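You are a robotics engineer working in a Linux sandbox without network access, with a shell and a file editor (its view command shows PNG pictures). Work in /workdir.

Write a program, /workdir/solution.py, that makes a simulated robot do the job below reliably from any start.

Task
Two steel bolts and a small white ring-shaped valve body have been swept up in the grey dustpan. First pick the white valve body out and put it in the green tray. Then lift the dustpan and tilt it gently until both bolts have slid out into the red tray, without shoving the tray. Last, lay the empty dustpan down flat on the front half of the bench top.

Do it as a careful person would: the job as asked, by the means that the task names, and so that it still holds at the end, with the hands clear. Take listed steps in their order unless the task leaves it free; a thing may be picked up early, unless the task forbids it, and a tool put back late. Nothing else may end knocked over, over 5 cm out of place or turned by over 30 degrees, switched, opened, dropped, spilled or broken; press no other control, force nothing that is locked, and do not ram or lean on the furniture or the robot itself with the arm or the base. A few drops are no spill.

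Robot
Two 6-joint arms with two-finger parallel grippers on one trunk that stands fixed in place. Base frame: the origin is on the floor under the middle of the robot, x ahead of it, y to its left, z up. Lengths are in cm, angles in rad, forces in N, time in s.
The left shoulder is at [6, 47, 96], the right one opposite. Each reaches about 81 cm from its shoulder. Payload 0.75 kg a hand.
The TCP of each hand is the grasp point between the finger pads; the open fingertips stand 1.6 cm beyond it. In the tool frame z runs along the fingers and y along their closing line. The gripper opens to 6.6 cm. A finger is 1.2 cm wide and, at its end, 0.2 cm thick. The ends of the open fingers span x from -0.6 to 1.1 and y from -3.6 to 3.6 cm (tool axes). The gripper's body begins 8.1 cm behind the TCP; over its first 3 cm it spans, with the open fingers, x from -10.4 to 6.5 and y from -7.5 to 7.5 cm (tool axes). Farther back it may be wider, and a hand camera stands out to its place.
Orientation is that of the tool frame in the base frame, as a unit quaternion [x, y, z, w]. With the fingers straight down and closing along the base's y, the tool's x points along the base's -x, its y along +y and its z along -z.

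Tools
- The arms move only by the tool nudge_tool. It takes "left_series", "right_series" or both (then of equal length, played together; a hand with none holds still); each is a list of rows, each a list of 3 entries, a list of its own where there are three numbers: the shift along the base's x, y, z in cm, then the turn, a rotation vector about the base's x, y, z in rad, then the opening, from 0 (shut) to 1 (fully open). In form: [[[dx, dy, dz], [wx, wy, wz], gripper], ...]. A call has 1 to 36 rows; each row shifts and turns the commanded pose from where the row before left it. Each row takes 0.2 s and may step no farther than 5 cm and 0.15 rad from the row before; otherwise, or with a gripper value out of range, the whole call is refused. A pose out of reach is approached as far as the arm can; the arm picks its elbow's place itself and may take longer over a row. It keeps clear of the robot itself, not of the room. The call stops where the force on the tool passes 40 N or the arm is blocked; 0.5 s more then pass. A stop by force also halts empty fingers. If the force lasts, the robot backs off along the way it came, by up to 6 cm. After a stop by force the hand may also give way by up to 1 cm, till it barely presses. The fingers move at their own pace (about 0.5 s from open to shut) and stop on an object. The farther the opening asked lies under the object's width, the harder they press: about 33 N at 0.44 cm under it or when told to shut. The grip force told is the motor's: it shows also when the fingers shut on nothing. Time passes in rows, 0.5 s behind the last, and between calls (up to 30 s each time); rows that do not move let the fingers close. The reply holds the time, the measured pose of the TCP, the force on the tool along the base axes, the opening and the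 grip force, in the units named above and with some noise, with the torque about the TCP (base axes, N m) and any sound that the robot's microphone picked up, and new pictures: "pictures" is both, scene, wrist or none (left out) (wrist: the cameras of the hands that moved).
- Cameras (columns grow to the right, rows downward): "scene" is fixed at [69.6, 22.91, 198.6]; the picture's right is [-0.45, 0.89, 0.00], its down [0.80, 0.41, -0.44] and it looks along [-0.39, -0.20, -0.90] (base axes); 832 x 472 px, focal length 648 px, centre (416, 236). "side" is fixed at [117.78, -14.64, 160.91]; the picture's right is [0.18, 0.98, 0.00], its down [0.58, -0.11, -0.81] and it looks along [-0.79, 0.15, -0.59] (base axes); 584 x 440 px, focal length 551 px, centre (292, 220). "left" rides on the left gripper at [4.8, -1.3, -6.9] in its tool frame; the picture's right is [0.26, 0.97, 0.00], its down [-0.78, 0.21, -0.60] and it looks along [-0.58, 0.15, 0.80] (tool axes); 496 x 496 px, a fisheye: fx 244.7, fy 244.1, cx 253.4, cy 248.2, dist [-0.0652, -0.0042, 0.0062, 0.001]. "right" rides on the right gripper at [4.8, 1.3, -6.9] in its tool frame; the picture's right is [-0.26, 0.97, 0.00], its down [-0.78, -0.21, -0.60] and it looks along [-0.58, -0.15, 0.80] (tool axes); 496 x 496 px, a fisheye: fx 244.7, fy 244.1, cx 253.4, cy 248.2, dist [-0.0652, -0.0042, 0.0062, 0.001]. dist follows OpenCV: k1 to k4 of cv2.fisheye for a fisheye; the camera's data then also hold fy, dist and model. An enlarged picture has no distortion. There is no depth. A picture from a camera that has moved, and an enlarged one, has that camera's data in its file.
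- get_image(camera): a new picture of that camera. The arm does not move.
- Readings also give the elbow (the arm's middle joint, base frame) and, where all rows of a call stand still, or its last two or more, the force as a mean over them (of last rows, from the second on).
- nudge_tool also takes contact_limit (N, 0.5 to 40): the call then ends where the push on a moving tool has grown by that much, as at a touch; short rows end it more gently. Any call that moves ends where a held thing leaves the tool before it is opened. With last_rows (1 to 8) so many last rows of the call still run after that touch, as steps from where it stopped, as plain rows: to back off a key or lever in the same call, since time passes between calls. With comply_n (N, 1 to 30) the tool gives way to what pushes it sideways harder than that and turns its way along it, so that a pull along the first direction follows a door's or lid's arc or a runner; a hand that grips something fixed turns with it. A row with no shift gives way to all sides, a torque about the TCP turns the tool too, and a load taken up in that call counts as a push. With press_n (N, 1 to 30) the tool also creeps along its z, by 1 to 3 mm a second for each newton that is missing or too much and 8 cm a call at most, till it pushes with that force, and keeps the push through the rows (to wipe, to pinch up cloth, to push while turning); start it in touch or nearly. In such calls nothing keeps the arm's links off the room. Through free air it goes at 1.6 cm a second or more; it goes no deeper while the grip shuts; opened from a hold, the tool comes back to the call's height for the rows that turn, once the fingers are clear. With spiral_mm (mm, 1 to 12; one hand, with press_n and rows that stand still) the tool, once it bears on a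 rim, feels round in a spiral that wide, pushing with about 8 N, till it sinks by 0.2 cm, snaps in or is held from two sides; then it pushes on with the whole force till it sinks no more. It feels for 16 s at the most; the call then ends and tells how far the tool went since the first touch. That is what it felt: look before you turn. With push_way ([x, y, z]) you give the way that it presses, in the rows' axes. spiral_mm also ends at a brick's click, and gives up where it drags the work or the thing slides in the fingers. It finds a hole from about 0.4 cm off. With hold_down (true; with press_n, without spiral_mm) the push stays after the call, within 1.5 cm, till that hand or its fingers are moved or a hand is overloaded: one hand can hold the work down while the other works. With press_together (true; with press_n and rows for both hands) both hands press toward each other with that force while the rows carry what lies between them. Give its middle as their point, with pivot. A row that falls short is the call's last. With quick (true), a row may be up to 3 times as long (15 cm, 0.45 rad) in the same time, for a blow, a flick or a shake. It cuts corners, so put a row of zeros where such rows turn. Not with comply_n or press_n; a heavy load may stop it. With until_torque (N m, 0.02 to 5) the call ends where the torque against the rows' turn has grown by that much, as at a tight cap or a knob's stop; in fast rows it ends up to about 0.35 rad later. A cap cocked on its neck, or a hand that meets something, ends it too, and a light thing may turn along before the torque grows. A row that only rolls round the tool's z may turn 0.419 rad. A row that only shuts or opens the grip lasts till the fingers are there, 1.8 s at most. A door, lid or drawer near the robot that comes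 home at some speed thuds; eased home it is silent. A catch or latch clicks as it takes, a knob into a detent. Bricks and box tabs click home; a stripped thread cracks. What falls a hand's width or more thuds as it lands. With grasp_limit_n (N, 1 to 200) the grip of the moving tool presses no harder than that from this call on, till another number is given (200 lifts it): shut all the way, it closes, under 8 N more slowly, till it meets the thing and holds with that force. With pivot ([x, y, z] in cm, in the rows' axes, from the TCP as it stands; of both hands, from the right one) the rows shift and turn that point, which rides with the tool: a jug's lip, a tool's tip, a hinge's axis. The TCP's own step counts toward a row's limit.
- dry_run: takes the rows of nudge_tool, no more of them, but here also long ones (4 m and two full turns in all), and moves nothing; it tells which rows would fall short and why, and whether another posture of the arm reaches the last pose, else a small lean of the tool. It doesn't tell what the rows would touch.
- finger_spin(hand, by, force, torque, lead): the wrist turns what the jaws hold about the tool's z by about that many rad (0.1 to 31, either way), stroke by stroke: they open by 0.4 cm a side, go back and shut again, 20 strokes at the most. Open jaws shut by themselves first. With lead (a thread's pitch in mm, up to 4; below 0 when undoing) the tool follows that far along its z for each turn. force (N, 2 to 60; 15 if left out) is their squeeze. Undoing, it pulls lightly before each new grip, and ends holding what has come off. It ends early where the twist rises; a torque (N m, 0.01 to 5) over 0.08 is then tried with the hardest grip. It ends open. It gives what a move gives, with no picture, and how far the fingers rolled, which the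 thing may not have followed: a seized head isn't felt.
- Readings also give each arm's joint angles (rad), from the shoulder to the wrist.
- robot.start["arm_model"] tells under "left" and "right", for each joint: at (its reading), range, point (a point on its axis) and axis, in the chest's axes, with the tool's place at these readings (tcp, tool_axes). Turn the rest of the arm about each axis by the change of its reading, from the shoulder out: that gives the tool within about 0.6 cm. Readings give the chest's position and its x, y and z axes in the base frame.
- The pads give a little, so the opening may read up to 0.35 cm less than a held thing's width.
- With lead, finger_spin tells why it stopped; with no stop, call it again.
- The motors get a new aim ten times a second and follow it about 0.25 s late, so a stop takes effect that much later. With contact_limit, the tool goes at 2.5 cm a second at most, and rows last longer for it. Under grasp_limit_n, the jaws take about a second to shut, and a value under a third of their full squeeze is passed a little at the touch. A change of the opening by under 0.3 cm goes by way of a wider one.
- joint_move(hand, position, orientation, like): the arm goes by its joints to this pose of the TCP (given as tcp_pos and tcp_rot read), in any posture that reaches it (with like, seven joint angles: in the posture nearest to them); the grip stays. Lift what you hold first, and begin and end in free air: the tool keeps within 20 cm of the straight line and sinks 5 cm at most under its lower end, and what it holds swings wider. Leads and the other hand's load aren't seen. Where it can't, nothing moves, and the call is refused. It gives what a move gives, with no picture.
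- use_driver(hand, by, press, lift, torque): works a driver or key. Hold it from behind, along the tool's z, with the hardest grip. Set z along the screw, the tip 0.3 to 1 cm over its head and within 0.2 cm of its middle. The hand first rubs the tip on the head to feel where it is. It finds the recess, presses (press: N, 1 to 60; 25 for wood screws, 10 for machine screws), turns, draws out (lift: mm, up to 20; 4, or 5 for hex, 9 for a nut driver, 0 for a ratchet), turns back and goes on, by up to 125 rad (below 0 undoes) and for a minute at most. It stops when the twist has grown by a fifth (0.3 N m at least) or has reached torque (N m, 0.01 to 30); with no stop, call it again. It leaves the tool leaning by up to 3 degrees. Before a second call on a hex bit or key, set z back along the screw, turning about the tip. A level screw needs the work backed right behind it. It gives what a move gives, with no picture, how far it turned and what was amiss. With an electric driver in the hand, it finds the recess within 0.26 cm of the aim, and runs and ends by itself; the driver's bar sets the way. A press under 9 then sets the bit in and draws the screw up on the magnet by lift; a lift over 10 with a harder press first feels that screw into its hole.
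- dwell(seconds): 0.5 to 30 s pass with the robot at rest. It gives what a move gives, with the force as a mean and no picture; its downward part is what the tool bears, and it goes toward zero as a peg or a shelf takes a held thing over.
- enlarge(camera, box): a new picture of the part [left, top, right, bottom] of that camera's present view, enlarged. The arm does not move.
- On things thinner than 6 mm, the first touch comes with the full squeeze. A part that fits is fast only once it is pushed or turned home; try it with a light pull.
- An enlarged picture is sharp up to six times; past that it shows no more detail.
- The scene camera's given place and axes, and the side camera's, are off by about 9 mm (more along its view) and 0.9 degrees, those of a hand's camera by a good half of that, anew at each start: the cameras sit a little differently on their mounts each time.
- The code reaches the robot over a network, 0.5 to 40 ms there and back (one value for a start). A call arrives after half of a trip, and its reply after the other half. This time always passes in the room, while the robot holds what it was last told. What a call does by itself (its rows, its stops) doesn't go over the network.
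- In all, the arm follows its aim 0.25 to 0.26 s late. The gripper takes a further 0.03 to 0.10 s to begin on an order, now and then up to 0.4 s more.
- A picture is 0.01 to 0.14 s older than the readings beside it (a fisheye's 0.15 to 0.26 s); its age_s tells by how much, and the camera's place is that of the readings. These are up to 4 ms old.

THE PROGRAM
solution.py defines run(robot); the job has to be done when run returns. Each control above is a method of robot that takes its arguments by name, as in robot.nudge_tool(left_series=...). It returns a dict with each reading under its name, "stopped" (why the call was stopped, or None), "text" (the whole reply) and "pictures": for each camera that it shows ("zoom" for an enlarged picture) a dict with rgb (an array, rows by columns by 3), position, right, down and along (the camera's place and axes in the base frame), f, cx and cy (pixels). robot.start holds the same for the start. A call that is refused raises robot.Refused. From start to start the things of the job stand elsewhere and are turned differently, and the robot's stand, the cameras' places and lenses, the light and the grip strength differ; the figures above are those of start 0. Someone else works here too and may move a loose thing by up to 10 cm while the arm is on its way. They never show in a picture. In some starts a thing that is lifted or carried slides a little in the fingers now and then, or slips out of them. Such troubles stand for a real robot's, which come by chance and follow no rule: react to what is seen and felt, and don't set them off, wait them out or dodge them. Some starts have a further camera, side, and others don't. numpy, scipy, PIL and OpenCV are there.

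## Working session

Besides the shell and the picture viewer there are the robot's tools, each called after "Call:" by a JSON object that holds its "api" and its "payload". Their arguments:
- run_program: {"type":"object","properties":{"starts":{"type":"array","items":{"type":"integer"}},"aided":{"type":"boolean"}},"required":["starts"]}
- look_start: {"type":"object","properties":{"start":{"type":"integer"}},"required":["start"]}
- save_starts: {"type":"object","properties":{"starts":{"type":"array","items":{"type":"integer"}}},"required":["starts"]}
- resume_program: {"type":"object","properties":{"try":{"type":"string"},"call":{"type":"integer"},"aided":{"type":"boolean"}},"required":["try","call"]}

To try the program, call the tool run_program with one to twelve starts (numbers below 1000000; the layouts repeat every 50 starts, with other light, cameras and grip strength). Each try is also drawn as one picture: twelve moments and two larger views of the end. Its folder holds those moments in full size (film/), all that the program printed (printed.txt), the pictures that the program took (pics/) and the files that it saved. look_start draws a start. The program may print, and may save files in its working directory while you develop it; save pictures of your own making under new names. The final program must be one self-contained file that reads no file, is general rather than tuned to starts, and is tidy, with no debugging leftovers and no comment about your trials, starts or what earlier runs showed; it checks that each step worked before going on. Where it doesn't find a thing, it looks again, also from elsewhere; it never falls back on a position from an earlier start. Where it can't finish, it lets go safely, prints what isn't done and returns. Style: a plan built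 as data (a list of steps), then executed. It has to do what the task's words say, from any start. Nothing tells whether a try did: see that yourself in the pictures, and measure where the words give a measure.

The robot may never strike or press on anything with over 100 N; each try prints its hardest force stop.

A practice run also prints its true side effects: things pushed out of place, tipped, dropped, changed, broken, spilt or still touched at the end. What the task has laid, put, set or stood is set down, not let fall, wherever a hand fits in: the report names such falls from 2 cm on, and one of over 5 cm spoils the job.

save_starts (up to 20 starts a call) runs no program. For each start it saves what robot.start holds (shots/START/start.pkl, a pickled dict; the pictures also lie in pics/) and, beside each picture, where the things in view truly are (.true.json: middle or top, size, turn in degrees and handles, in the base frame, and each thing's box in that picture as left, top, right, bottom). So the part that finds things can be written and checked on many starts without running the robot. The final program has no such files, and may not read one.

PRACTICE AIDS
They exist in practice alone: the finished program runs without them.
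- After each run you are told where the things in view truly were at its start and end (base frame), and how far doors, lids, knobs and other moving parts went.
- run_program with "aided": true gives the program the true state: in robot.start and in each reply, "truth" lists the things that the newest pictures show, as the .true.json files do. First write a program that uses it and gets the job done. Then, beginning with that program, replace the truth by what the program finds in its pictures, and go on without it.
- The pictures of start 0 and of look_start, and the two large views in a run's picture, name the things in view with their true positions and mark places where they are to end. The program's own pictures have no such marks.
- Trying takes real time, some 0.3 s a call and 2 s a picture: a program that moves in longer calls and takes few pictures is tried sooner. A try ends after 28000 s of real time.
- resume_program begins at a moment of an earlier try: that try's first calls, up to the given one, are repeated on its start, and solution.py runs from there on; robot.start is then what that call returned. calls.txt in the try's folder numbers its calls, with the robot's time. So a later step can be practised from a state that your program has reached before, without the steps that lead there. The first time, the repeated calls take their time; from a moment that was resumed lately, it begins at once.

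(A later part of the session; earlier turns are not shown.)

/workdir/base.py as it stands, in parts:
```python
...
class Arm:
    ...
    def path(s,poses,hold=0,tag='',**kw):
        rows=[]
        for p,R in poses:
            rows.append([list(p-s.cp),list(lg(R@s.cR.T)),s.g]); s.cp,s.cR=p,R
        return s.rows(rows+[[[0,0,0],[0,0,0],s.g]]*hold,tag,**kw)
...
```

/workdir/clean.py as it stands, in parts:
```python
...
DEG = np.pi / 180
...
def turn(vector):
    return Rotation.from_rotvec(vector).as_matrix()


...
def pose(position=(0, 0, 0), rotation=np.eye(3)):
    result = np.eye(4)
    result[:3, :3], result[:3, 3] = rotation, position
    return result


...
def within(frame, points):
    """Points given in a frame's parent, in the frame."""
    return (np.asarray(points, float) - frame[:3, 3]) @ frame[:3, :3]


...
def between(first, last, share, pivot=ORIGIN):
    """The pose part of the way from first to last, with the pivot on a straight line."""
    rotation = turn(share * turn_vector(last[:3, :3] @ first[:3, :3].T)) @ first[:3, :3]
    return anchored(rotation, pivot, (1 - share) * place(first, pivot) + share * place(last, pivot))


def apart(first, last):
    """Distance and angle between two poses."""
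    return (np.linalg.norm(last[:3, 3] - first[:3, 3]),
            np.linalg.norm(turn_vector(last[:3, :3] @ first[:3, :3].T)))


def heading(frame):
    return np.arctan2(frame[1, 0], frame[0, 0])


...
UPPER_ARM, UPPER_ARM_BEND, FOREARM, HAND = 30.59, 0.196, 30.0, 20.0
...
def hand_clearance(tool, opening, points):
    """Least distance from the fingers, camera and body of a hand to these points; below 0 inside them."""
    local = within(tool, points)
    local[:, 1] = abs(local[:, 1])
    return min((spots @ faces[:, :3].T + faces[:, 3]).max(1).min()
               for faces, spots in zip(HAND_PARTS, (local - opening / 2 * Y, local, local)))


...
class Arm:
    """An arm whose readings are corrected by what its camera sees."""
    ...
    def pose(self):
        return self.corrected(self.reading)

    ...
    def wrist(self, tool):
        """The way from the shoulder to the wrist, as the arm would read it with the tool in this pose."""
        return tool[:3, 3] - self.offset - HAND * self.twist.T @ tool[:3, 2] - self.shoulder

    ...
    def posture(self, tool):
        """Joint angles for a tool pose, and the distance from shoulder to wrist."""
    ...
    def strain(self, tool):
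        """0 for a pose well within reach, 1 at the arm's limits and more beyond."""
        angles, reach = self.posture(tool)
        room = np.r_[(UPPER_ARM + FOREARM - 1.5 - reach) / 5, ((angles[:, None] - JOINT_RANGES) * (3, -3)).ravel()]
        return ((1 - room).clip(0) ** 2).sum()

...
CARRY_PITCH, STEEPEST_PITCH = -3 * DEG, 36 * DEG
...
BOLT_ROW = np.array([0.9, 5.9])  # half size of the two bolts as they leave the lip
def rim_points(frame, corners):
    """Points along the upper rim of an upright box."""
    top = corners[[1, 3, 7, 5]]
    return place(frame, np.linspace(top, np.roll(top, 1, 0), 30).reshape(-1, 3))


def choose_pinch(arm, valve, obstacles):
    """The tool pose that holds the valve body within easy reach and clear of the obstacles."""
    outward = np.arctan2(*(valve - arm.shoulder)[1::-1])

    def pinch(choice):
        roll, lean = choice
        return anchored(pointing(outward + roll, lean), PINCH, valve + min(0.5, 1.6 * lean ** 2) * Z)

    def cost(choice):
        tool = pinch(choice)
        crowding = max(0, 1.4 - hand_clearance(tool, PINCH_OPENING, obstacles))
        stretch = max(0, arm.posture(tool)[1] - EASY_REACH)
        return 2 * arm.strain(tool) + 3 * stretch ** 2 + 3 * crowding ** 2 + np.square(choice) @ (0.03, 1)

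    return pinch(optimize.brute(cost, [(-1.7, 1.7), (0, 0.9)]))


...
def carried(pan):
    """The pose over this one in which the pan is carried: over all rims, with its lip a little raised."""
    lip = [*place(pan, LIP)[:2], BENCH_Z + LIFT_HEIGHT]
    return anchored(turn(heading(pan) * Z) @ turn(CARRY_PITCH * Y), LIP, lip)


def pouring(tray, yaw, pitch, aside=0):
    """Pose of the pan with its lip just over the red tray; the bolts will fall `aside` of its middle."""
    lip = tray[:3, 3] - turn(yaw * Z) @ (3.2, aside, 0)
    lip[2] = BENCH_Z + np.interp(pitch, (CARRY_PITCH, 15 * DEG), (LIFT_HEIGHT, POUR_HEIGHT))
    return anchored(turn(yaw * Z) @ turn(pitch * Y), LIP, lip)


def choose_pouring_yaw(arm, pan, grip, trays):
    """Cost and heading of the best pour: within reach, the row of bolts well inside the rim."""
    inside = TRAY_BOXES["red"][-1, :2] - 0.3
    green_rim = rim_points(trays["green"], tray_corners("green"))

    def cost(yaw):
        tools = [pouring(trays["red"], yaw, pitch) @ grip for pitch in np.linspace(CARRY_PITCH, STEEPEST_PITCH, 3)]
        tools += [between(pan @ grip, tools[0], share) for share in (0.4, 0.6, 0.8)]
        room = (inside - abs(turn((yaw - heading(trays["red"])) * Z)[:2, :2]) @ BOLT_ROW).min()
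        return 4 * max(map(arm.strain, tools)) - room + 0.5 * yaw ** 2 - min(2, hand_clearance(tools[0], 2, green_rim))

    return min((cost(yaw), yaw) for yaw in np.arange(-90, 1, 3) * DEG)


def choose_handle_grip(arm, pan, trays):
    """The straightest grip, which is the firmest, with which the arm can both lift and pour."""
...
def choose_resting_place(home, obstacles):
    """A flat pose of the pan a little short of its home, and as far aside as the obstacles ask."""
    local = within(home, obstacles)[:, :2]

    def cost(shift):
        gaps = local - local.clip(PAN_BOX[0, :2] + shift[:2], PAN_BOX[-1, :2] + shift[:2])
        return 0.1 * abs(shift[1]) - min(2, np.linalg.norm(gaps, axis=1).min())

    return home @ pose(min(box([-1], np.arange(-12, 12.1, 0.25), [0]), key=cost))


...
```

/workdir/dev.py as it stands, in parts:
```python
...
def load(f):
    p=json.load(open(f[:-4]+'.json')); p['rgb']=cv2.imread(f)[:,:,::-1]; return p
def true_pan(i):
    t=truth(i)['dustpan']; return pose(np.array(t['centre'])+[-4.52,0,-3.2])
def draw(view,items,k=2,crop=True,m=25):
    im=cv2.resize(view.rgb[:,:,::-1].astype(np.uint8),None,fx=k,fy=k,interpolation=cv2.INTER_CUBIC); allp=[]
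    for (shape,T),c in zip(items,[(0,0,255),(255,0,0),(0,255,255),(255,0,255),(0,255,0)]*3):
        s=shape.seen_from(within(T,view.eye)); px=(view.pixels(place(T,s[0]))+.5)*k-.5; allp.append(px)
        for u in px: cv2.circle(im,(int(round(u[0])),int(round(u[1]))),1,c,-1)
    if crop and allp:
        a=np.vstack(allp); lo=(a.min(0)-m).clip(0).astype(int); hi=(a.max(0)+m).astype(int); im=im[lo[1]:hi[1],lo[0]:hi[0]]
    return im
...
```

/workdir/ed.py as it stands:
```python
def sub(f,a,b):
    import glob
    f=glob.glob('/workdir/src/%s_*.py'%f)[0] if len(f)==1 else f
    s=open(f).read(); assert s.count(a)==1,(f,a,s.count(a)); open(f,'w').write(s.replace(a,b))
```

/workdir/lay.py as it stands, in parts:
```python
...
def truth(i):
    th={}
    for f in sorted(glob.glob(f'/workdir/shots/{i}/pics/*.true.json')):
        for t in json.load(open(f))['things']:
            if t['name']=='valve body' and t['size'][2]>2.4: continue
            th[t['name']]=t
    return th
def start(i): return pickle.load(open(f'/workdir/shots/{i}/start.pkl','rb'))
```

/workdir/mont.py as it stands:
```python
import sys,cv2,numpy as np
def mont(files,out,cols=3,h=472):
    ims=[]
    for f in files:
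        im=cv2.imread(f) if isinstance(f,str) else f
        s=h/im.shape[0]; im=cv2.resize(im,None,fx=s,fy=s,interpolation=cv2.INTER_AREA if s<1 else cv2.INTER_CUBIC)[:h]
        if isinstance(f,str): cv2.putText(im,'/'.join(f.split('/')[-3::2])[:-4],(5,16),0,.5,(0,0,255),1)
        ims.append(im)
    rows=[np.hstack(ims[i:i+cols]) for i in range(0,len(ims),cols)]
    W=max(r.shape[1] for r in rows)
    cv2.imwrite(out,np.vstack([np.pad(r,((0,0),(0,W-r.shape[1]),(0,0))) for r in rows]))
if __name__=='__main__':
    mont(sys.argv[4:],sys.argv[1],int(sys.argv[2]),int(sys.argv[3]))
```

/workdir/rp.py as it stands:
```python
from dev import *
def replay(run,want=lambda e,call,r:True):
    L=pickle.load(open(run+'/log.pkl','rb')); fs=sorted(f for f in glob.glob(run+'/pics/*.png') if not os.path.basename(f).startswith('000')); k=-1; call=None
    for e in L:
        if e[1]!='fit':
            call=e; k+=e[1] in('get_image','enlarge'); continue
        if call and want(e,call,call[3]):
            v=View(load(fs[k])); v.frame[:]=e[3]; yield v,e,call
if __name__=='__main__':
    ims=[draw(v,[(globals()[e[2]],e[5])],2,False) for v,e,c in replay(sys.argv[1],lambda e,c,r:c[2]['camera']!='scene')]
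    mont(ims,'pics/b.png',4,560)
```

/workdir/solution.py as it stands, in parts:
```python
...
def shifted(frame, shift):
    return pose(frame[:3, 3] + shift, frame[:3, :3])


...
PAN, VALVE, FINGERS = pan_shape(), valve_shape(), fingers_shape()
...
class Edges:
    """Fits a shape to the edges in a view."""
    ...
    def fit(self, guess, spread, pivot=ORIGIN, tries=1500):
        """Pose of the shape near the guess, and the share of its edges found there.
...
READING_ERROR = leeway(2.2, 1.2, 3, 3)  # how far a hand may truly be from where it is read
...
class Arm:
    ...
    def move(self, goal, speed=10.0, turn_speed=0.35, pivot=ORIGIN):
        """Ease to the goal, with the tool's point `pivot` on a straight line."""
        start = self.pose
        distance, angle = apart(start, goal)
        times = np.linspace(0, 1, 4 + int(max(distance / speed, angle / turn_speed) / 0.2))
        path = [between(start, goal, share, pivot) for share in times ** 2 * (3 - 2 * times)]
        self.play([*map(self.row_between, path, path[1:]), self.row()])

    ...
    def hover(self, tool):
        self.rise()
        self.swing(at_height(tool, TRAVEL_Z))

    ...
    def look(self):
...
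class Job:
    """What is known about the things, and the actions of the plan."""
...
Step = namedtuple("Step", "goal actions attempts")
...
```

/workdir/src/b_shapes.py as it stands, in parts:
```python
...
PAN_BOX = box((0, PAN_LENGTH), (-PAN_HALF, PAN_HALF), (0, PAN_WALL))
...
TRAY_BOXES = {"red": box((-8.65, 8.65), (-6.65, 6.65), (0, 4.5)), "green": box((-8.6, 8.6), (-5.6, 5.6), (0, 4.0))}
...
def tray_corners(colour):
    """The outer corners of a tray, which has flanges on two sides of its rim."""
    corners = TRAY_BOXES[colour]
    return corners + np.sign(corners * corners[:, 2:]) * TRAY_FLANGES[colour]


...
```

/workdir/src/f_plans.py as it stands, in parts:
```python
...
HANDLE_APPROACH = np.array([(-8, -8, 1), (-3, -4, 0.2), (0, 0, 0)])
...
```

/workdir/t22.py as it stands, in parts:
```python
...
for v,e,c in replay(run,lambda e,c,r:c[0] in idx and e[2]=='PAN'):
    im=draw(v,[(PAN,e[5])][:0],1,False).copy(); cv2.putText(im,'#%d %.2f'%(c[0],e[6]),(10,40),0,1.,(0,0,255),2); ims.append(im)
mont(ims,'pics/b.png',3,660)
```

View /workdir/pics/b.png

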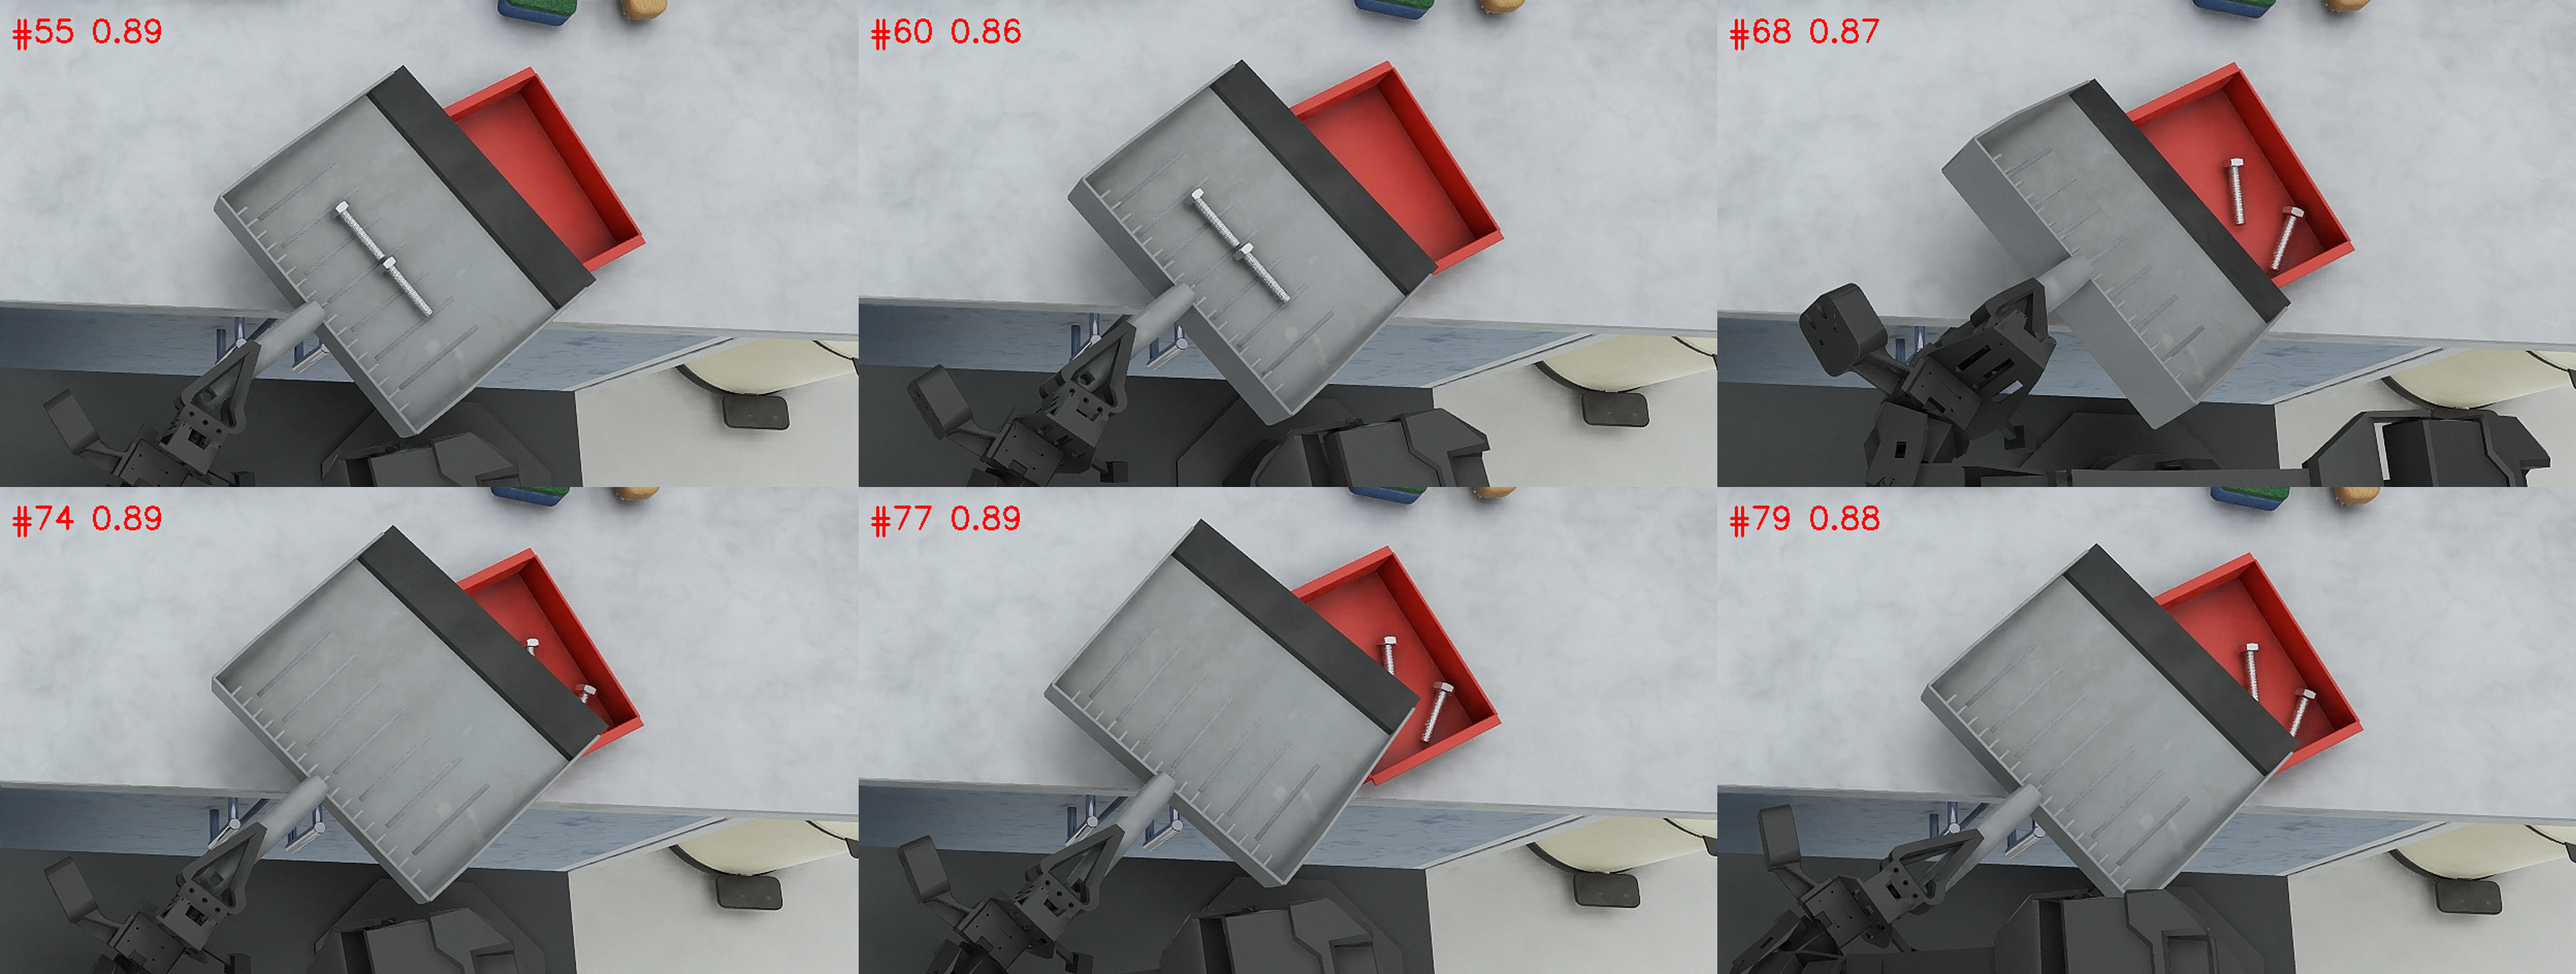

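```bash
cd /workdir && cat lay.py | head -30; cat > t23.py <<'E'
from dev import *
rows=[]
for run in sorted(glob.glob('runs/0*')):
    if not os.path.exists(run+'/log.pkl'): continue
    st=int(run.split('start')[1].split('_')[0])
    try: L=pickle.load(open(run+'/log.pkl','rb'))
    except Exception: continue
    cam=None;fits=[];first=None
    for e in L:
        if not isinstance(e,tuple) or len(e)<3: continue
        if e[1]!='fit': cam=e[2].get('camera') if isinstance(e[2],dict) else None; continue
        if e[2]!='PAN': continue
        if cam=='left' and first is None: first=e[4]
        if cam=='scene' and e[5][2,3]>92: fits.append(e)
    if first is None or len(fits)<4: continue
    off=true_pan(st%50)[:3,3]-first[:3,3]
    sh=np.array([6,-47,96.])-off
    def dist(T):
        l=within(T,sh+np.arange(-10,5)[:,None]*Z); return np.linalg.norm(l-l.clip(PAN_BOX[0],PAN_BOX[-1]),axis=1).min()
    d=[dist(e[5]) for e in fits]; sl=[apart(e[4],e[5])[1]/DEG for e in fits[1:]]
    rows.append((min(d),run,round(max(sl),1),round(d[1+int(np.argmax(sl))],1),round(min(heading(e[5]) for e in fits)/DEG)))
for r in sorted(rows)[:14]: print(r)
print()
for r in sorted(rows,key=lambda r:-r[2])[:12]: print(r)
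E
python3 t23.py; python3 - <<'E'
import pickle
s=pickle.load(open('/workdir/shots/0/start.pkl','rb')); print(s['arm_model']['right'])
E
```

```text
import pickle,json,glob,os,numpy as np
def truth(i):
    th={}
    for f in sorted(glob.glob(f'/workdir/shots/{i}/pics/*.true.json')):
        for t in json.load(open(f))['things']:
            if t['name']=='valve body' and t['size'][2]>2.4: continue
            th[t['name']]=t
    return th
def start(i): return pickle.load(open(f'/workdir/shots/{i}/start.pkl','rb'))
(np.float64(7.563338870731755), 'runs/027_start623', np.float64(12.8), np.float64(8.9), -51)
(np.float64(8.008616171446082), 'runs/023_start53', np.float64(9.5), np.float64(14.9), -82)
(np.float64(8.448929145885373), 'runs/013_start23', np.float64(3.0), np.float64(8.4), -60)
(np.float64(10.361715200118383), 'runs/019_start1003', np.float64(0.9), np.float64(13.4), -30)
(np.float64(11.46349874771379), 'runs/016_start3', np.float64(0.6), np.float64(11.7), -31)
(np.float64(12.9662269089051), 'runs/019_start31022', np.float64(2.3), np.float64(13.6), -37)
(np.float64(13.144767836084045), 'runs/016_start5', np.float64(3.8), np.float64(31.7), -22)
(np.float64(13.476344958531703), 'runs/016_start24', np.float64(1.8), np.float64(13.5), -28)
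(np.float64(13.577441804255487), 'runs/027_start622', np.float64(2.5), np.float64(21.8), -37)
(np.float64(13.770220514355158), 'runs/015_start22', np.float64(2.4), np.float64(13.8), -40)
(np.float64(13.854059966166488), 'runs/013_start15', np.float64(3.7), np.float64(13.9), -23)
(np.float64(14.316605676574103), 'runs/027_start624', np.float64(1.8), np.float64(14.5), -25)
(np.float64(14.343031663604318), 'runs/025_start53', np.float64(1.1), np.float64(15.0), -34)
(np.float64(14.606202934664184), 'runs/014_start8', np.float64(3.7), np.float64(26.4), -25)

(np.float64(45.41373602969601), 'runs/020_start32', np.float64(50.1), np.float64(58.2), -5)
(np.float64(18.28428445762381), 'runs/023_start66', np.float64(14.2), np.float64(37.5), -31)
(np.float64(7.563338870731755), 'runs/027_start623', np.float64(12.8), np.float64(8.9), -51)
(np.float64(8.008616171446082), 'runs/023_start53', np.float64(9.5), np.float64(14.9), -82)
(np.float64(23.79835148513823), 'runs/021_start39', np.float64(7.0), np.float64(33.8), -9)
(np.float64(18.82619987100286), 'runs/016_start16', np.float64(4.9), np.float64(42.4), -37)
(np.float64(16.83781516267717), 'runs/015_start19', np.float64(4.8), np.float64(17.7), -28)
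(np.float64(19.390124343345125), 'runs/023_start54', np.float64(4.8), np.float64(19.4), -12)
(np.float64(22.673473501060702), 'runs/021_start206', np.float64(4.3), np.float64(32.6), -43)
(np.float64(17.487277852865223), 'runs/027_start619', np.float64(4.2), np.float64(18.1), -28)
(np.float64(16.74320093453384), 'runs/012_start6', np.float64(3.9), np.float64(17.8), -20)
(np.float64(13.144767836084045), 'runs/016_start5', np.float64(3.8), np.float64(31.7), -22)
{'at': [1.03952, 0.28676, 0.0, 0.76096, 0.00192, 2.10644, 1.03882], 'range': [[-3.05433, 3.05433], [-1.81514, 1.22173], [0.0, 0.0], [0.03491, 3.10669], [-3.05433, 3.05433], [-1.8326, 2.19911], [-3.05433, 3.05433]], 'point': [[6.0, -47.0, -4.8], [6.0, -47.0, 0.0], [6.0, -47.0, 0.0], [13.19, -34.76, 27.09], [21.97, -19.82, 37.08], [26.36, -12.36, 42.08], [26.27, -12.46, 31.61]], 'axis': [[0.0, 0.0, 1.0], [-0.8622, 0.5066, 0.0], [0.0, 0.0, 0.0], [-0.8622, 0.5066, 0.0], [0.4388, 0.7468, 0.4997], [-0.8627, 0.5057, 0.0017], [-0.0078, -0.0099, -0.9999]], 'slides': [False, False, False, False, False, False, False], 'tcp': [26.21, -12.55, 22.11], 'tool_axes': [[-1.0, -0.001, 0.007], [-0.001, 1.0, -0.0099], [-0.007, -0.0099, -0.9999]]}
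```

```bash
cd /workdir && ls shots | tr '\n' ' '; cat > t24.py <<'E'
from dev import *
class R: start=start(0)
arm=Arm(R,'right')
def seg(a,b): return np.linspace(a,b,20)
def links(tool):
    a,_=arm.posture(tool); ax=turn(a[0]*Z)@Y
    el=arm.shoulder+UPPER_ARM*turn((a[1]+UPPER_ARM_BEND)*ax)@Z
    return seg(arm.shoulder-10*Z,arm.shoulder+3*Z),seg(arm.shoulder+3*Z,el),seg(el,arm.shoulder+arm.wrist(tool))
def dist(T,p):
    l=within(T,p); return np.linalg.norm(l-l.clip(PAN_BOX[0],PAN_BOX[-1]),axis=1).min()
for i in range(40):
    t=truth(i); pan=true_pan(i)
    tr={c:pose((*t[n]['centre'][:2],88),turn(t[n]['yaw']*DEG*Z)) for c,n in(('red','scrap tray'),('green','passed tray'))}
    for c,n in(('red','scrap tray'),('green','passed tray')):
        if t[n]['size'][0]<t[n]['size'][1]: tr[c]=tr[c]@pose(ORIGIN,turn(90*DEG*Z))
    g=choose_handle_grip(arm,pan,tr); c,yaw=choose_pouring_yaw(arm,carried(pan),g,tr)
    P=[pouring(tr['red'],yaw,p) for p in np.linspace(CARRY_PITCH,STEEPEST_PITCH,5)]
    P+=[between(carried(pan)@g,P[0]@g,s)@np.linalg.inv(g) for s in(.4,.6,.8)]
    d=np.min([[dist(T,l) for l in links(T@g)] for T in P],0)
    inside = TRAY_BOXES["red"][-1, :2] - 0.3
    room = (inside - abs(turn((yaw - heading(tr["red"])) * Z)[:2, :2]) @ BOLT_ROW).min()
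    if d.min()<17 or len(sys.argv)>1: print(i,pan[:2,3],tr['red'][:2,3],round(heading(tr['red'])/DEG),'skew',round(np.arcsin(g[1,2])/DEG),'yaw',round(yaw/DEG),'room %.1f strain %.2f'%(room,max(arm.strain(T@g) for T in P)),d,arm.posture(P[0]@g)[0])
E
python3 t24.py
```

```text
0 1 10 11 12 13 14 15 16 17 18 19 2 20 21 22 23 24 25 26 27 28 29 3 30 31 32 33 34 35 36 37 38 39 4 5 6 7 8 9 3 [39.38 -1.  ] [ 40.4 -39.1] -73 skew 12 yaw -30 room 1.4 strain 0.20 [11.78 10.99 20.64] [ 1.94  0.27  2.19 -1.01  1.99  1.01]
5 [39.38 -1.  ] [ 44.6 -37.9] -113 skew 12 yaw -27 room 2.4 strain 0.01 [14.33 13.86 22.4 ] [ 1.86  0.22  2.28 -1.12  1.91  1.  ]
8 [34.38 -6.  ] [ 42.7 -33.9] 156 skew 12 yaw -27 room 0.4 strain 0.06 [16.13 14.81 21.93] [ 1.88  0.32  2.11 -1.13  1.95  0.93]
9 [39.38  4.  ] [ 43.5 -33.5] 123 skew 12 yaw -24 room 0.9 strain 0.04 [15.74 14.85 22.38] [ 1.91  0.28  2.18 -1.14  1.92  0.96]
14 [34.38  4.  ] [ 39.2 -31.8] 138 skew 18 yaw -30 room 0.4 strain 0.15 [17.47 15.22 20.26] [ 1.94  0.4   1.97 -1.15  1.97  0.87]
15 [ 29.38 -11.  ] [ 47.3 -40.2] 90 skew 12 yaw -27 room 2.7 strain 0.00 [15.23 15.01 23.41] [ 1.79  0.16  2.39 -1.17  1.85  1.02]
16 [39.38  9.  ] [ 45.5 -36.1] -11 skew 12 yaw -24 room 0.4 strain 0.00 [15.24 14.83 22.98] [ 1.87  0.21  2.3  -1.16  1.88  1.  ]
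17 [44.38 -6.  ] [ 47.4 -42.7] -154 skew 12 yaw -36 room 2.7 strain 0.00 [16.61 15.91 23.14] [ 1.64  0.25  2.23 -1.18  1.88  0.96]
18 [39.38 -6.  ] [ 42.4 -41.9] -159 skew 18 yaw -39 room 2.6 strain 0.04 [14.58 13.44 20.97] [ 1.77  0.29  2.17 -1.12  1.93  0.95]
19 [44.38 -6.  ] [ 50.2 -43.5] -25 skew 12 yaw -27 room 0.4 strain 0.00 [16.77 16.69 24.38] [ 1.7   0.07  2.52 -1.24  1.79  1.05]
22 [39.38 -6.  ] [ 46.5 -52.3] 120 skew 12 yaw -36 room 0.6 strain 0.00 [13.02 13.02 22.6 ] [ 1.71  0.03  2.58 -1.08  1.86  1.1 ]
23 [ 29.38 -11.  ] [ 34.7 -53.9] -151 skew 24 yaw -51 room 2.4 strain 0.17 [ 5.67  5.43 16.49] [ 1.88  0.18  2.35 -0.9   2.    1.09]
24 [34.38 -6.  ] [ 43.9 -38.3] -130 skew 12 yaw -27 room 2.4 strain 0.03 [13.54 13.12 22.09] [ 1.89  0.22  2.29 -1.1   1.92  1.01]
27 [39.38 -6.  ] [ 48.4 -36.5] -132 skew 12 yaw -18 room 2.6 strain 0.00 [16.17 16.1  24.13] [ 1.89  0.08  2.51 -1.22  1.8   1.05]
29 [39.38 -6.  ] [ 44.2 -38.5] 21 skew 18 yaw -39 room 2.6 strain 0.02 [18.35 16.32 21.2 ] [ 1.7   0.36  2.04 -1.2   1.91  0.88]
30 [ 39.38 -11.  ] [ 49.2 -40.6] 136 skew 12 yaw -21 room 0.6 strain 0.00 [15.9  15.87 24.04] [ 1.84  0.03  2.58 -1.2   1.8   1.07]
33 [34.38  4.  ] [ 42.6 -30.1] 64 skew 12 yaw -24 room 2.4 strain 0.06 [18.1  16.29 22.04] [ 1.9   0.36  2.04 -1.17  1.94  0.9 ]
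35 [34.38 -6.  ] [ 43.8 -39.2] 170 skew 12 yaw -30 room 0.5 strain 0.04 [13.89 13.28 21.97] [ 1.84  0.24  2.24 -1.1   1.93  0.99]
38 [39.38 -1.  ] [ 45.  -36.8] 49 skew 12 yaw -24 room 2.4 strain 0.01 [14.41 14.06 22.7 ] [ 1.9   0.19  2.32 -1.13  1.89  1.01]
```

```bash
cd /workdir && python3 - <<'E'
from ed import sub
sub('f','''def choose_pinch(arm, valve, obstacles):''','''def pan_clearance(pan, points):
    local = within(pan, points)
    return np.linalg.norm(local - local.clip(PAN_BOX[0], PAN_BOX[-1]), axis=1).min()


def choose_pinch(arm, valve, obstacles):''')
sub('f','''    """Cost and heading of the best pour: within reach, the row of bolts well inside the rim."""
    inside = TRAY_BOXES["red"][-1, :2] - 0.3
    green_rim = rim_points(trays["green"], tray_corners("green"))
''','''    """Cost and heading of the best pour: within reach, clear of the shoulder, the bolts well inside the rim."""
    inside = TRAY_BOXES["red"][-1, :2] - 0.3
    green_rim = rim_points(trays["green"], tray_corners("green"))
    shoulder = np.linspace(arm.shoulder, arm.shoulder + 10 * Z, 3)
''')
sub('f','''        return 4 * max(map(arm.strain, tools)) - room + 0.5 * yaw ** 2 - min(2, hand_clearance(tools[0], 2, green_rim))
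''','''        room += min(2, hand_clearance(tools[0], 2, green_rim))
        room += min(13.5, *(pan_clearance(tool @ np.linalg.inv(grip), shoulder) for tool in tools))
        return 4 * max(map(arm.strain, tools)) + 0.5 * yaw ** 2 - room
''')
sub('f','''    local = within(home, obstacles)[:, :2]

    def cost(shift):
        gaps = local - local.clip(PAN_BOX[0, :2] + shift[:2], PAN_BOX[-1, :2] + shift[:2])
        return 0.1 * abs(shift[1]) - min(2, np.linalg.norm(gaps, axis=1).min())
''','''    def cost(shift):
        return 0.1 * abs(shift[1]) - min(2, pan_clearance(home @ pose(shift), obstacles))
''')
E
python3 t24.py
```

```text
3 [39.38 -1.  ] [ 40.4 -39.1] -73 skew 18 yaw -36 room 1.1 strain 0.09 [14.32 12.98 20.45] [ 1.86  0.32  2.11 -1.1   1.97  0.94]
5 [39.38 -1.  ] [ 44.6 -37.9] -113 skew 12 yaw -27 room 2.4 strain 0.01 [14.33 13.86 22.4 ] [ 1.86  0.22  2.28 -1.12  1.91  1.  ]
8 [34.38 -6.  ] [ 42.7 -33.9] 156 skew 12 yaw -27 room 0.4 strain 0.06 [16.13 14.81 21.93] [ 1.88  0.32  2.11 -1.13  1.95  0.93]
9 [39.38  4.  ] [ 43.5 -33.5] 123 skew 12 yaw -24 room 0.9 strain 0.04 [15.74 14.85 22.38] [ 1.91  0.28  2.18 -1.14  1.92  0.96]
14 [34.38  4.  ] [ 39.2 -31.8] 138 skew 18 yaw -30 room 0.4 strain 0.15 [17.47 15.22 20.26] [ 1.94  0.4   1.97 -1.15  1.97  0.87]
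15 [ 29.38 -11.  ] [ 47.3 -40.2] 90 skew 12 yaw -27 room 2.7 strain 0.00 [15.23 15.01 23.41] [ 1.79  0.16  2.39 -1.17  1.85  1.02]
16 [39.38  9.  ] [ 45.5 -36.1] -11 skew 12 yaw -24 room 0.4 strain 0.00 [15.24 14.83 22.98] [ 1.87  0.21  2.3  -1.16  1.88  1.  ]
17 [44.38 -6.  ] [ 47.4 -42.7] -154 skew 12 yaw -36 room 2.7 strain 0.00 [16.61 15.91 23.14] [ 1.64  0.25  2.23 -1.18  1.88  0.96]
18 [39.38 -6.  ] [ 42.4 -41.9] -159 skew 18 yaw -39 room 2.6 strain 0.04 [14.58 13.44 20.97] [ 1.77  0.29  2.17 -1.12  1.93  0.95]
19 [44.38 -6.  ] [ 50.2 -43.5] -25 skew 12 yaw -27 room 0.4 strain 0.00 [16.77 16.69 24.38] [ 1.7   0.07  2.52 -1.24  1.79  1.05]
22 [39.38 -6.  ] [ 46.5 -52.3] 120 skew 12 yaw -42 room 0.5 strain 0.00 [13.86 13.75 22.93] [ 1.57  0.13  2.43 -1.13  1.87  1.05]
23 [ 29.38 -11.  ] [ 34.7 -53.9] -151 skew 30 yaw -75 room 2.4 strain 0.16 [13.64 12.42 17.77] [ 1.39  0.41  1.94 -1.13  2.    0.87]
24 [34.38 -6.  ] [ 43.9 -38.3] -130 skew 12 yaw -27 room 2.4 strain 0.03 [13.54 13.12 22.09] [ 1.89  0.22  2.29 -1.1   1.92  1.01]
27 [39.38 -6.  ] [ 48.4 -36.5] -132 skew 12 yaw -18 room 2.6 strain 0.00 [16.17 16.1  24.13] [ 1.89  0.08  2.51 -1.22  1.8   1.05]
29 [39.38 -6.  ] [ 44.2 -38.5] 21 skew 18 yaw -39 room 2.6 strain 0.02 [18.35 16.32 21.2 ] [ 1.7   0.36  2.04 -1.2   1.91  0.88]
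30 [ 39.38 -11.  ] [ 49.2 -40.6] 136 skew 12 yaw -21 room 0.6 strain 0.00 [15.9  15.87 24.04] [ 1.84  0.03  2.58 -1.2   1.8   1.07]
33 [34.38  4.  ] [ 42.6 -30.1] 64 skew 12 yaw -24 room 2.4 strain 0.06 [18.1  16.29 22.04] [ 1.9   0.36  2.04 -1.17  1.94  0.9 ]
35 [34.38 -6.  ] [ 43.8 -39.2] 170 skew 12 yaw -30 room 0.5 strain 0.04 [13.89 13.28 21.97] [ 1.84  0.24  2.24 -1.1   1.93  0.99]
38 [39.38 -1.  ] [ 45.  -36.8] 49 skew 12 yaw -24 room 2.4 strain 0.01 [14.41 14.06 22.7 ] [ 1.9   0.19  2.32 -1.13  1.89  1.01]
```

```bash
cd /workdir && sed -i 's/room += min(13.5, /room += min(13, /' src/f_plans.py && cat mk.sh && sh mk.sh && cat >> solution.py <<'E'

def exp(job):
    arm=job.right; job.grip=choose_handle_grip(arm,job.pan,job.trays)
    far=job.pan@shifted(job.grip,HANDLE_APPROACH[0])
    arm.hover(far)
    for h in (16,10,5,0):
        arm.move(shifted(far,h*Z))
        v=arm.look()
        Edges(v,PAN).fit(job.pan,READING_ERROR*1.4,within(job.pan,v.eye),tries=12000)
PLAN=[Step('x',[Job.survey,exp],1)]
E
```

```text
cd /workdir; cat src/[a-z]_*.py > clean.py; if [ "$1" = final ]; then cp clean.py solution.py; else cat clean.py devwrap.py > solution.py; fi; python3 -c "import solution" && wc -l clean.py
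1165 clean.py
```

Call:
{"api": "run_program", "payload": {"starts": [619,622,53,152,637,66,623,614], "aided": true}}

```text
start 619: the program ran to its end; ended at 32 s after 15 calls; force stops 0; side effects: none; picture: runs/028_start619/film.png
truly, at the start (base frame, cm): valve body middle [52.7, 2.0, 89.5], turned -90.0 degrees; passed tray middle [51.1, 20.4, 90.0], turned 102.0 degrees; dustpan middle [48.9, -6.0, 91.2], turned 0.0 degrees; scrap tray middle [50.2, -43.5, 90.2], turned -115.0 degrees; bolt middle [52.7, -3.0, 89.2], turned -90.0 degrees; bolt middle [52.7, -9.0, 89.2], turned -90.0 degrees; bench top top [60.0, 10.0, 88.0], turned -90.0 degrees
truly, at the end (base frame, cm): valve body middle [52.7, 2.0, 89.5], turned -90.0 degrees; passed tray middle [51.1, 20.4, 90.0], turned 102.0 degrees; dustpan middle [48.9, -6.0, 91.2], turned 0.0 degrees; scrap tray middle [50.2, -43.5, 90.2], turned -115.0 degrees; bolt middle [52.7, -3.0, 89.2], turned -90.0 degrees; bolt middle [52.7, -9.0, 89.2], turned -90.0 degrees; bench top top [60.0, 10.0, 88.0], turned -90.0 degrees

start 622: the program ran to its end; ended at 31 s after 15 calls; force stops 0; side effects: none; picture: runs/028_start622/film.png
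truly, at the start (base frame, cm): valve body middle [47.7, 2.0, 89.5], turned -90.0 degrees; passed tray middle [41.0, 18.6, 90.0], turned -161.0 degrees; dustpan middle [43.9, -6.0, 91.2], turned 0.0 degrees; scrap tray middle [46.5, -52.3, 90.2], turned 30.0 degrees; bolt middle [47.7, -3.0, 89.2], turned -90.0 degrees; bolt middle [47.7, -9.0, 89.2], turned -90.0 degrees; bench top top [55.0, 10.0, 88.0], turned -90.0 degrees
truly, at the end (base frame, cm): valve body middle [47.7, 2.0, 89.5], turned -90.0 degrees; passed tray middle [41.0, 18.6, 90.0], turned -161.0 degrees; dustpan middle [43.9, -6.0, 91.2], turned 0.0 degrees; scrap tray middle [46.5, -52.3, 90.2], turned 30.0 degrees; bolt middle [47.7, -3.0, 89.2], turned -90.0 degrees; bolt middle [47.7, -9.0, 89.2], turned -90.0 degrees; bench top top [55.0, 10.0, 88.0], turned -90.0 degrees; kitchen scale tare button middle [61.4, 8.5, 89.9], slid to -0.0 (shut 0.0, open 0.2); connector housing middle [69.8, -9.8, 89.1], turned -87.0 degrees; valve body middle [70.5, -26.0, 89.5], turned -73.0 degrees; connector housing middle [69.8, -4.0, 89.1], turned -99.0 degrees
truly, parts that move: kitchen scale tare button slides from 0 (shut) to 2 (open) mm: -0 at the start, -0 to -0 on the way, -0 at the end

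start 53: the program ran to its end; ended at 31 s after 15 calls; force stops 0; side effects: none; picture: runs/028_start53/film.png
truly, at the start (base frame, cm): valve body middle [47.7, 7.0, 89.5], turned -90.0 degrees; passed tray middle [44.3, 25.9, 90.0], turned -15.0 degrees; dustpan middle [43.9, -1.0, 91.2], turned 0.0 degrees; scrap tray middle [40.4, -39.1, 90.2], turned -163.0 degrees; bolt middle [47.7, 2.0, 89.2], turned -90.0 degrees; bolt middle [47.7, -4.0, 89.2], turned -90.0 degrees; bench top top [55.0, 15.0, 88.0], turned -90.0 degrees
truly, at the end (base frame, cm): valve body middle [47.7, 7.0, 89.5], turned -90.0 degrees; passed tray middle [44.3, 25.9, 90.0], turned -15.0 degrees; dustpan middle [43.9, -1.0, 91.2], turned 0.0 degrees; scrap tray middle [40.4, -39.1, 90.2], turned -163.0 degrees; bolt middle [47.7, 2.0, 89.2], turned -90.0 degrees; bolt middle [47.7, -4.0, 89.2], turned -90.0 degrees; bench top top [55.0, 15.0, 88.0], turned -90.0 degrees; kitchen scale tare button middle [61.4, 13.5, 89.9], slid to -0.0 (shut 0.0, open 0.2)
truly, parts that move: kitchen scale tare button slides from 0 (shut) to 2 (open) mm: -0 at the start, -0 to -0 on the way, -0 at the end

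start 152: the program ran to its end; ended at 32 s after 15 calls; force stops 0; side effects: none; picture: runs/028_start152/film.png
truly, at the start (base frame, cm): valve body middle [47.7, 12.0, 89.5], turned -90.0 degrees; passed tray middle [53.6, 43.3, 90.0], turned -95.0 degrees; dustpan middle [43.9, 4.0, 91.2], turned 0.0 degrees; scrap tray middle [50.7, -20.3, 90.2], turned -95.0 degrees; bolt middle [47.7, 7.0, 89.2], turned -90.0 degrees; bolt middle [47.7, 1.0, 89.2], turned -90.0 degrees; bench top top [55.0, 20.0, 88.0], turned -90.0 degrees; kitchen scale tare button middle [61.4, 18.5, 89.9], slid to -0.0 (shut 0.0, open 0.2)
truly, at the end (base frame, cm): valve body middle [47.7, 12.0, 89.5], turned -90.0 degrees; passed tray middle [53.6, 43.3, 90.0], turned -95.0 degrees; dustpan middle [43.9, 4.0, 91.2], turned 0.0 degrees; scrap tray middle [50.7, -20.3, 90.2], turned -95.0 degrees; bolt middle [47.7, 7.0, 89.2], turned -90.0 degrees; bolt middle [47.7, 1.0, 89.2], turned -90.0 degrees; bench top top [55.0, 20.0, 88.0], turned -90.0 degrees
truly, parts that move: kitchen scale tare button slides from 0 (shut) to 2 (open) mm: -0 at the start, -0 to -0 on the way, -0 at the end

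start 637: the program ran to its end; ended at 31 s after 15 calls; force stops 0; side effects: none; picture: runs/028_start637/film.png
truly, at the start (base frame, cm): valve body middle [47.7, 2.0, 89.5], turned -90.0 degrees; passed tray middle [41.7, 18.9, 90.0], turned -111.0 degrees; dustpan middle [43.9, -6.0, 91.2], turned 0.0 degrees; scrap tray middle [47.9, -42.9, 90.2], turned -86.0 degrees; bolt middle [47.7, -3.0, 89.2], turned -90.0 degrees; bolt middle [47.7, -9.0, 89.2], turned -90.0 degrees; bench top top [55.0, 10.0, 88.0], turned -90.0 degrees
truly, at the end (base frame, cm): valve body middle [47.7, 2.0, 89.5], turned -90.0 degrees; passed tray middle [41.7, 18.9, 90.0], turned -111.0 degrees; dustpan middle [43.9, -6.0, 91.2], turned 0.0 degrees; scrap tray middle [47.9, -42.9, 90.2], turned -86.0 degrees; bolt middle [47.7, -3.0, 89.2], turned -90.0 degrees; bolt middle [47.7, -9.0, 89.2], turned -90.0 degrees; bench top top [55.0, 10.0, 88.0], turned -90.0 degrees; kitchen scale tare button middle [61.4, 8.5, 89.9], slid to -0.0 (shut 0.0, open 0.2)
truly, parts that move: kitchen scale tare button slides from 0 (shut) to 2 (open) mm: -0 at the start, -0 to -0 on the way, -0 at the end

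start 66: the program ran to its end; ended at 31 s after 15 calls; force stops 0; side effects: none; picture: runs/028_start66/film.png
truly, at the start (base frame, cm): valve body middle [47.7, 17.0, 89.5], turned -90.0 degrees; passed tray middle [49.7, 34.9, 90.0], turned -84.0 degrees; dustpan middle [43.9, 9.0, 91.2], turned 0.0 degrees; scrap tray middle [45.5, -36.1, 90.2], turned -101.0 degrees; bolt middle [47.7, 12.0, 89.2], turned -90.0 degrees; bolt middle [47.7, 6.0, 89.2], turned -90.0 degrees; bench top top [55.0, 25.0, 88.0], turned -90.0 degrees
truly, at the end (base frame, cm): valve body middle [47.7, 17.0, 89.5], turned -90.0 degrees; passed tray middle [49.7, 34.9, 90.0], turned -84.0 degrees; dustpan middle [43.9, 9.0, 91.2], turned 0.0 degrees; scrap tray middle [45.5, -36.1, 90.2], turned -101.0 degrees; bolt middle [47.7, 12.0, 89.2], turned -90.0 degrees; bolt middle [47.7, 6.0, 89.2], turned -90.0 degrees; bench top top [55.0, 25.0, 88.0], turned -90.0 degrees; kitchen scale tare button middle [61.4, 23.5, 89.9], slid to -0.0 (shut 0.0, open 0.2)
truly, parts that move: kitchen scale tare button slides from 0 (shut) to 2 (open) mm: -0 at the start, -0 to -0 on the way, -0 at the end

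start 623: the program ran to its end; ended at 31 s after 15 calls; force stops 0; side effects: none; picture: runs/028_start623/film.png
truly, at the start (base frame, cm): valve body middle [37.7, -3.0, 89.5], turned -90.0 degrees; passed tray middle [36.5, 21.9, 90.0], turned 133.0 degrees; dustpan middle [33.9, -11.0, 91.2], turned 0.0 degrees; scrap tray middle [34.7, -53.9, 90.2], turned 119.0 degrees; bolt middle [37.7, -8.0, 89.2], turned -90.0 degrees; bolt middle [37.7, -14.0, 89.2], turned -90.0 degrees; bench top top [45.0, 5.0, 88.0], turned -90.0 degrees; right press button middle [66.2, 48.4, 94.5], slid to -0.0 (shut 0.0, open 0.4); valve body middle [60.5, -31.0, 89.5], turned -73.0 degrees; sealing screw middle [71.7, 33.0, 113.8], turned to 0.0 degrees (shut 0.0, open 1980.0); press ram middle [72.0, 55.0, 104.5], slid to -0.0 (shut 0.0, open 6.0)
truly, at the end (base frame, cm): valve body middle [37.7, -3.0, 89.5], turned -90.0 degrees; passed tray middle [36.5, 21.9, 90.0], turned 133.0 degrees; dustpan middle [33.9, -11.0, 91.2], turned 0.0 degrees; scrap tray middle [34.7, -53.9, 90.2], turned 119.0 degrees; bolt middle [37.7, -8.0, 89.2], turned -90.0 degrees; bolt middle [37.7, -14.0, 89.2], turned -90.0 degrees; bench top top [45.0, 5.0, 88.0], turned -90.0 degrees; kitchen scale tare button middle [51.4, 3.5, 89.9], slid to -0.0 (shut 0.0, open 0.2)
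truly, parts that move: right press button slides from 0 (shut) to 4 (open) mm: -0 at the start, -0 to -0 on the way, -0 at the end; sealing screw turns from 0 (shut) to 1980 (open) degrees: 0 at the start, 0 to 0 on the way, 0 at the end; press ram slides from 0 (shut) to 60 (open) mm: -0 at the start, -0 to -0 on the way, -0 at the end; kitchen scale tare button slides from 0 (shut) to 2 (open) mm: -0 at the start, -0 to -0 on the way, -0 at the end

start 614: the program ran to its end; ended at 30 s after 15 calls; force stops 0; side effects: none; picture: runs/028_start614/film.png
truly, at the start (base frame, cm): valve body middle [42.7, 12.0, 89.5], turned -90.0 degrees; passed tray middle [44.8, 27.4, 90.0], turned -78.0 degrees; dustpan middle [38.9, 4.0, 91.2], turned 0.0 degrees; scrap tray middle [39.2, -31.8, 90.2], turned 48.0 degrees; bolt middle [42.7, 7.0, 89.2], turned -90.0 degrees; bolt middle [42.7, 1.0, 89.2], turned -90.0 degrees; bench top top [50.0, 20.0, 88.0], turned -90.0 degrees
truly, at the end (base frame, cm): valve body middle [42.7, 12.0, 89.5], turned -90.0 degrees; passed tray middle [44.8, 27.4, 90.0], turned -78.0 degrees; dustpan middle [38.9, 4.0, 91.2], turned 0.0 degrees; scrap tray middle [39.2, -31.8, 90.2], turned 48.0 degrees; bolt middle [42.7, 7.0, 89.2], turned -90.0 degrees; bolt middle [42.7, 1.0, 89.2], turned -90.0 degrees; bench top top [50.0, 20.0, 88.0], turned -90.0 degrees; kitchen scale tare button middle [56.4, 18.5, 89.9], slid to -0.0 (shut 0.0, open 0.2)
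truly, parts that move: kitchen scale tare button slides from 0 (shut) to 2 (open) mm: -0 at the start, -0 to -0 on the way, -0 at the end
```

```bash
cd /workdir && for r in runs/028*; do echo $r; grep -a -A1 "get_image right" $r/printed.txt | grep -a "fit PAN" | cut -d']' -f3-; done; cat > t20.py <<'E'
from rp import *
ims=[]
for run in sys.argv[1:]:
  for v,e,c in replay(run,lambda e,c,r:c[2]['camera']=='right' and e[2]=='PAN'):
    im=draw(v,[(PAN,e[5])],2,False)[:600,350:950].copy(); cv2.putText(im,run[-3:]+' #%d %.2f'%(c[0],e[6]),(10,590),0,1.,(0,0,255),2); ims.append(im)
mont(ims,'pics/b.png',4,450)
E
python3 t20.py runs/028_start{619,623,152}
```

```text
runs/028_start152
 d [6.03 3.35 2.34] [-2.8 -8.1  1.6] share 0.62
 d [2.55 3.36 3.01] [-2.2 -6.6  4.2] share 0.54
 d [1.61 3.84 2.62] [-2.4 -5.8  4.7] share 0.87
 d [0.87 4.32 2.31] [-2.4 -5.3  5.1] share 0.85
runs/028_start53
 d [ 2.02 -4.06  0.08] [-0.1 -0.5 -0.9] share 0.68
 d [ 0.74 -4.95  0.78] [-0.4 -0.1 -2.1] share 0.59
 d [ 1.53 -3.87  0.33] [ 0.1 -1.1 -0.8] share 0.70
 d [ 1.79 -3.89  0.31] [ 0.1 -0.2 -1.3] share 0.85
runs/028_start614
 d [ 2.27  0.66 -1.22] [ 1.7  0.7 -5.6] share 0.56
 d [ 2.2   0.05 -0.23] [ 2.4  0.7 -4.5] share 0.59
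 d [ 7.4  -0.14  3.96] [ 3.6 -2.2 -6.3] share 0.61
 d [ 1.45 -0.44  0.89] [ 2.8 -0.1 -5.3] share 0.83
runs/028_start619
 d [ 5.   -9.17 -1.55] [-4.9  1.7 -4.9] share 0.55
 d [ 7.08 -8.24 -1.78] [-4.5  0.1 -4.5] share 0.56
 d [ 1.86 -4.39  1.06] [-5.3 -0.1 -3.2] share 0.48
 d [ 6.08 -8.35 -0.04] [-4.1  0.  -6.7] share 0.84
runs/028_start622
 d [-0.59  5.17 -0.1 ] [ 0.9 -3.4  3.3] share 0.53
 d [ 0.13  5.24 -0.42] [-1.1 -2.8 -0.9] share 0.50
 d [5.33 3.89 4.12] [ 1.2 -3.8 -2.9] share 0.60
 d [-3.    4.71  0.28] [ 1.  -0.5  3.5] share 0.82
runs/028_start623
 d [1.41 1.34 0.87] [ 1.7 -0.6 -0.1] share 0.63
 d [1.31 1.49 0.71] [ 1.8 -0.5  0. ] share 0.65
 d [0.89 1.05 0.6 ] [ 1.4 -0.7 -0.5] share 0.75
 d [0.71 1.21 0.43] [1.5 0.4 0.4] share 0.85
runs/028_start637
 d [0.72 4.12 3.24] [-0.3 -2.4  5.6] share 0.56
 d [-0.21  4.59  1.72] [-0.2 -3.2  6.1] share 0.59
 d [-0.62  4.74  0.83] [-0.  -2.5  6.3] share 0.69
 d [-0.83  4.86  0.04] [ 0.  -0.7  7.4] share 0.78
runs/028_start66
 d [ 2.98 -2.05 -0.35] [ 1.   0.1 -2.1] share 0.60
 d [ 2.68 -2.14  0.2 ] [ 1.3 -0.1 -1.2] share 0.61
 d [ 7.95 -0.53  4.05] [-0.2 -3.6 -6.2] share 0.62
 d [ 2.98 -2.31  0.53] [ 1.3 -0.4 -2.9] share 0.81
```

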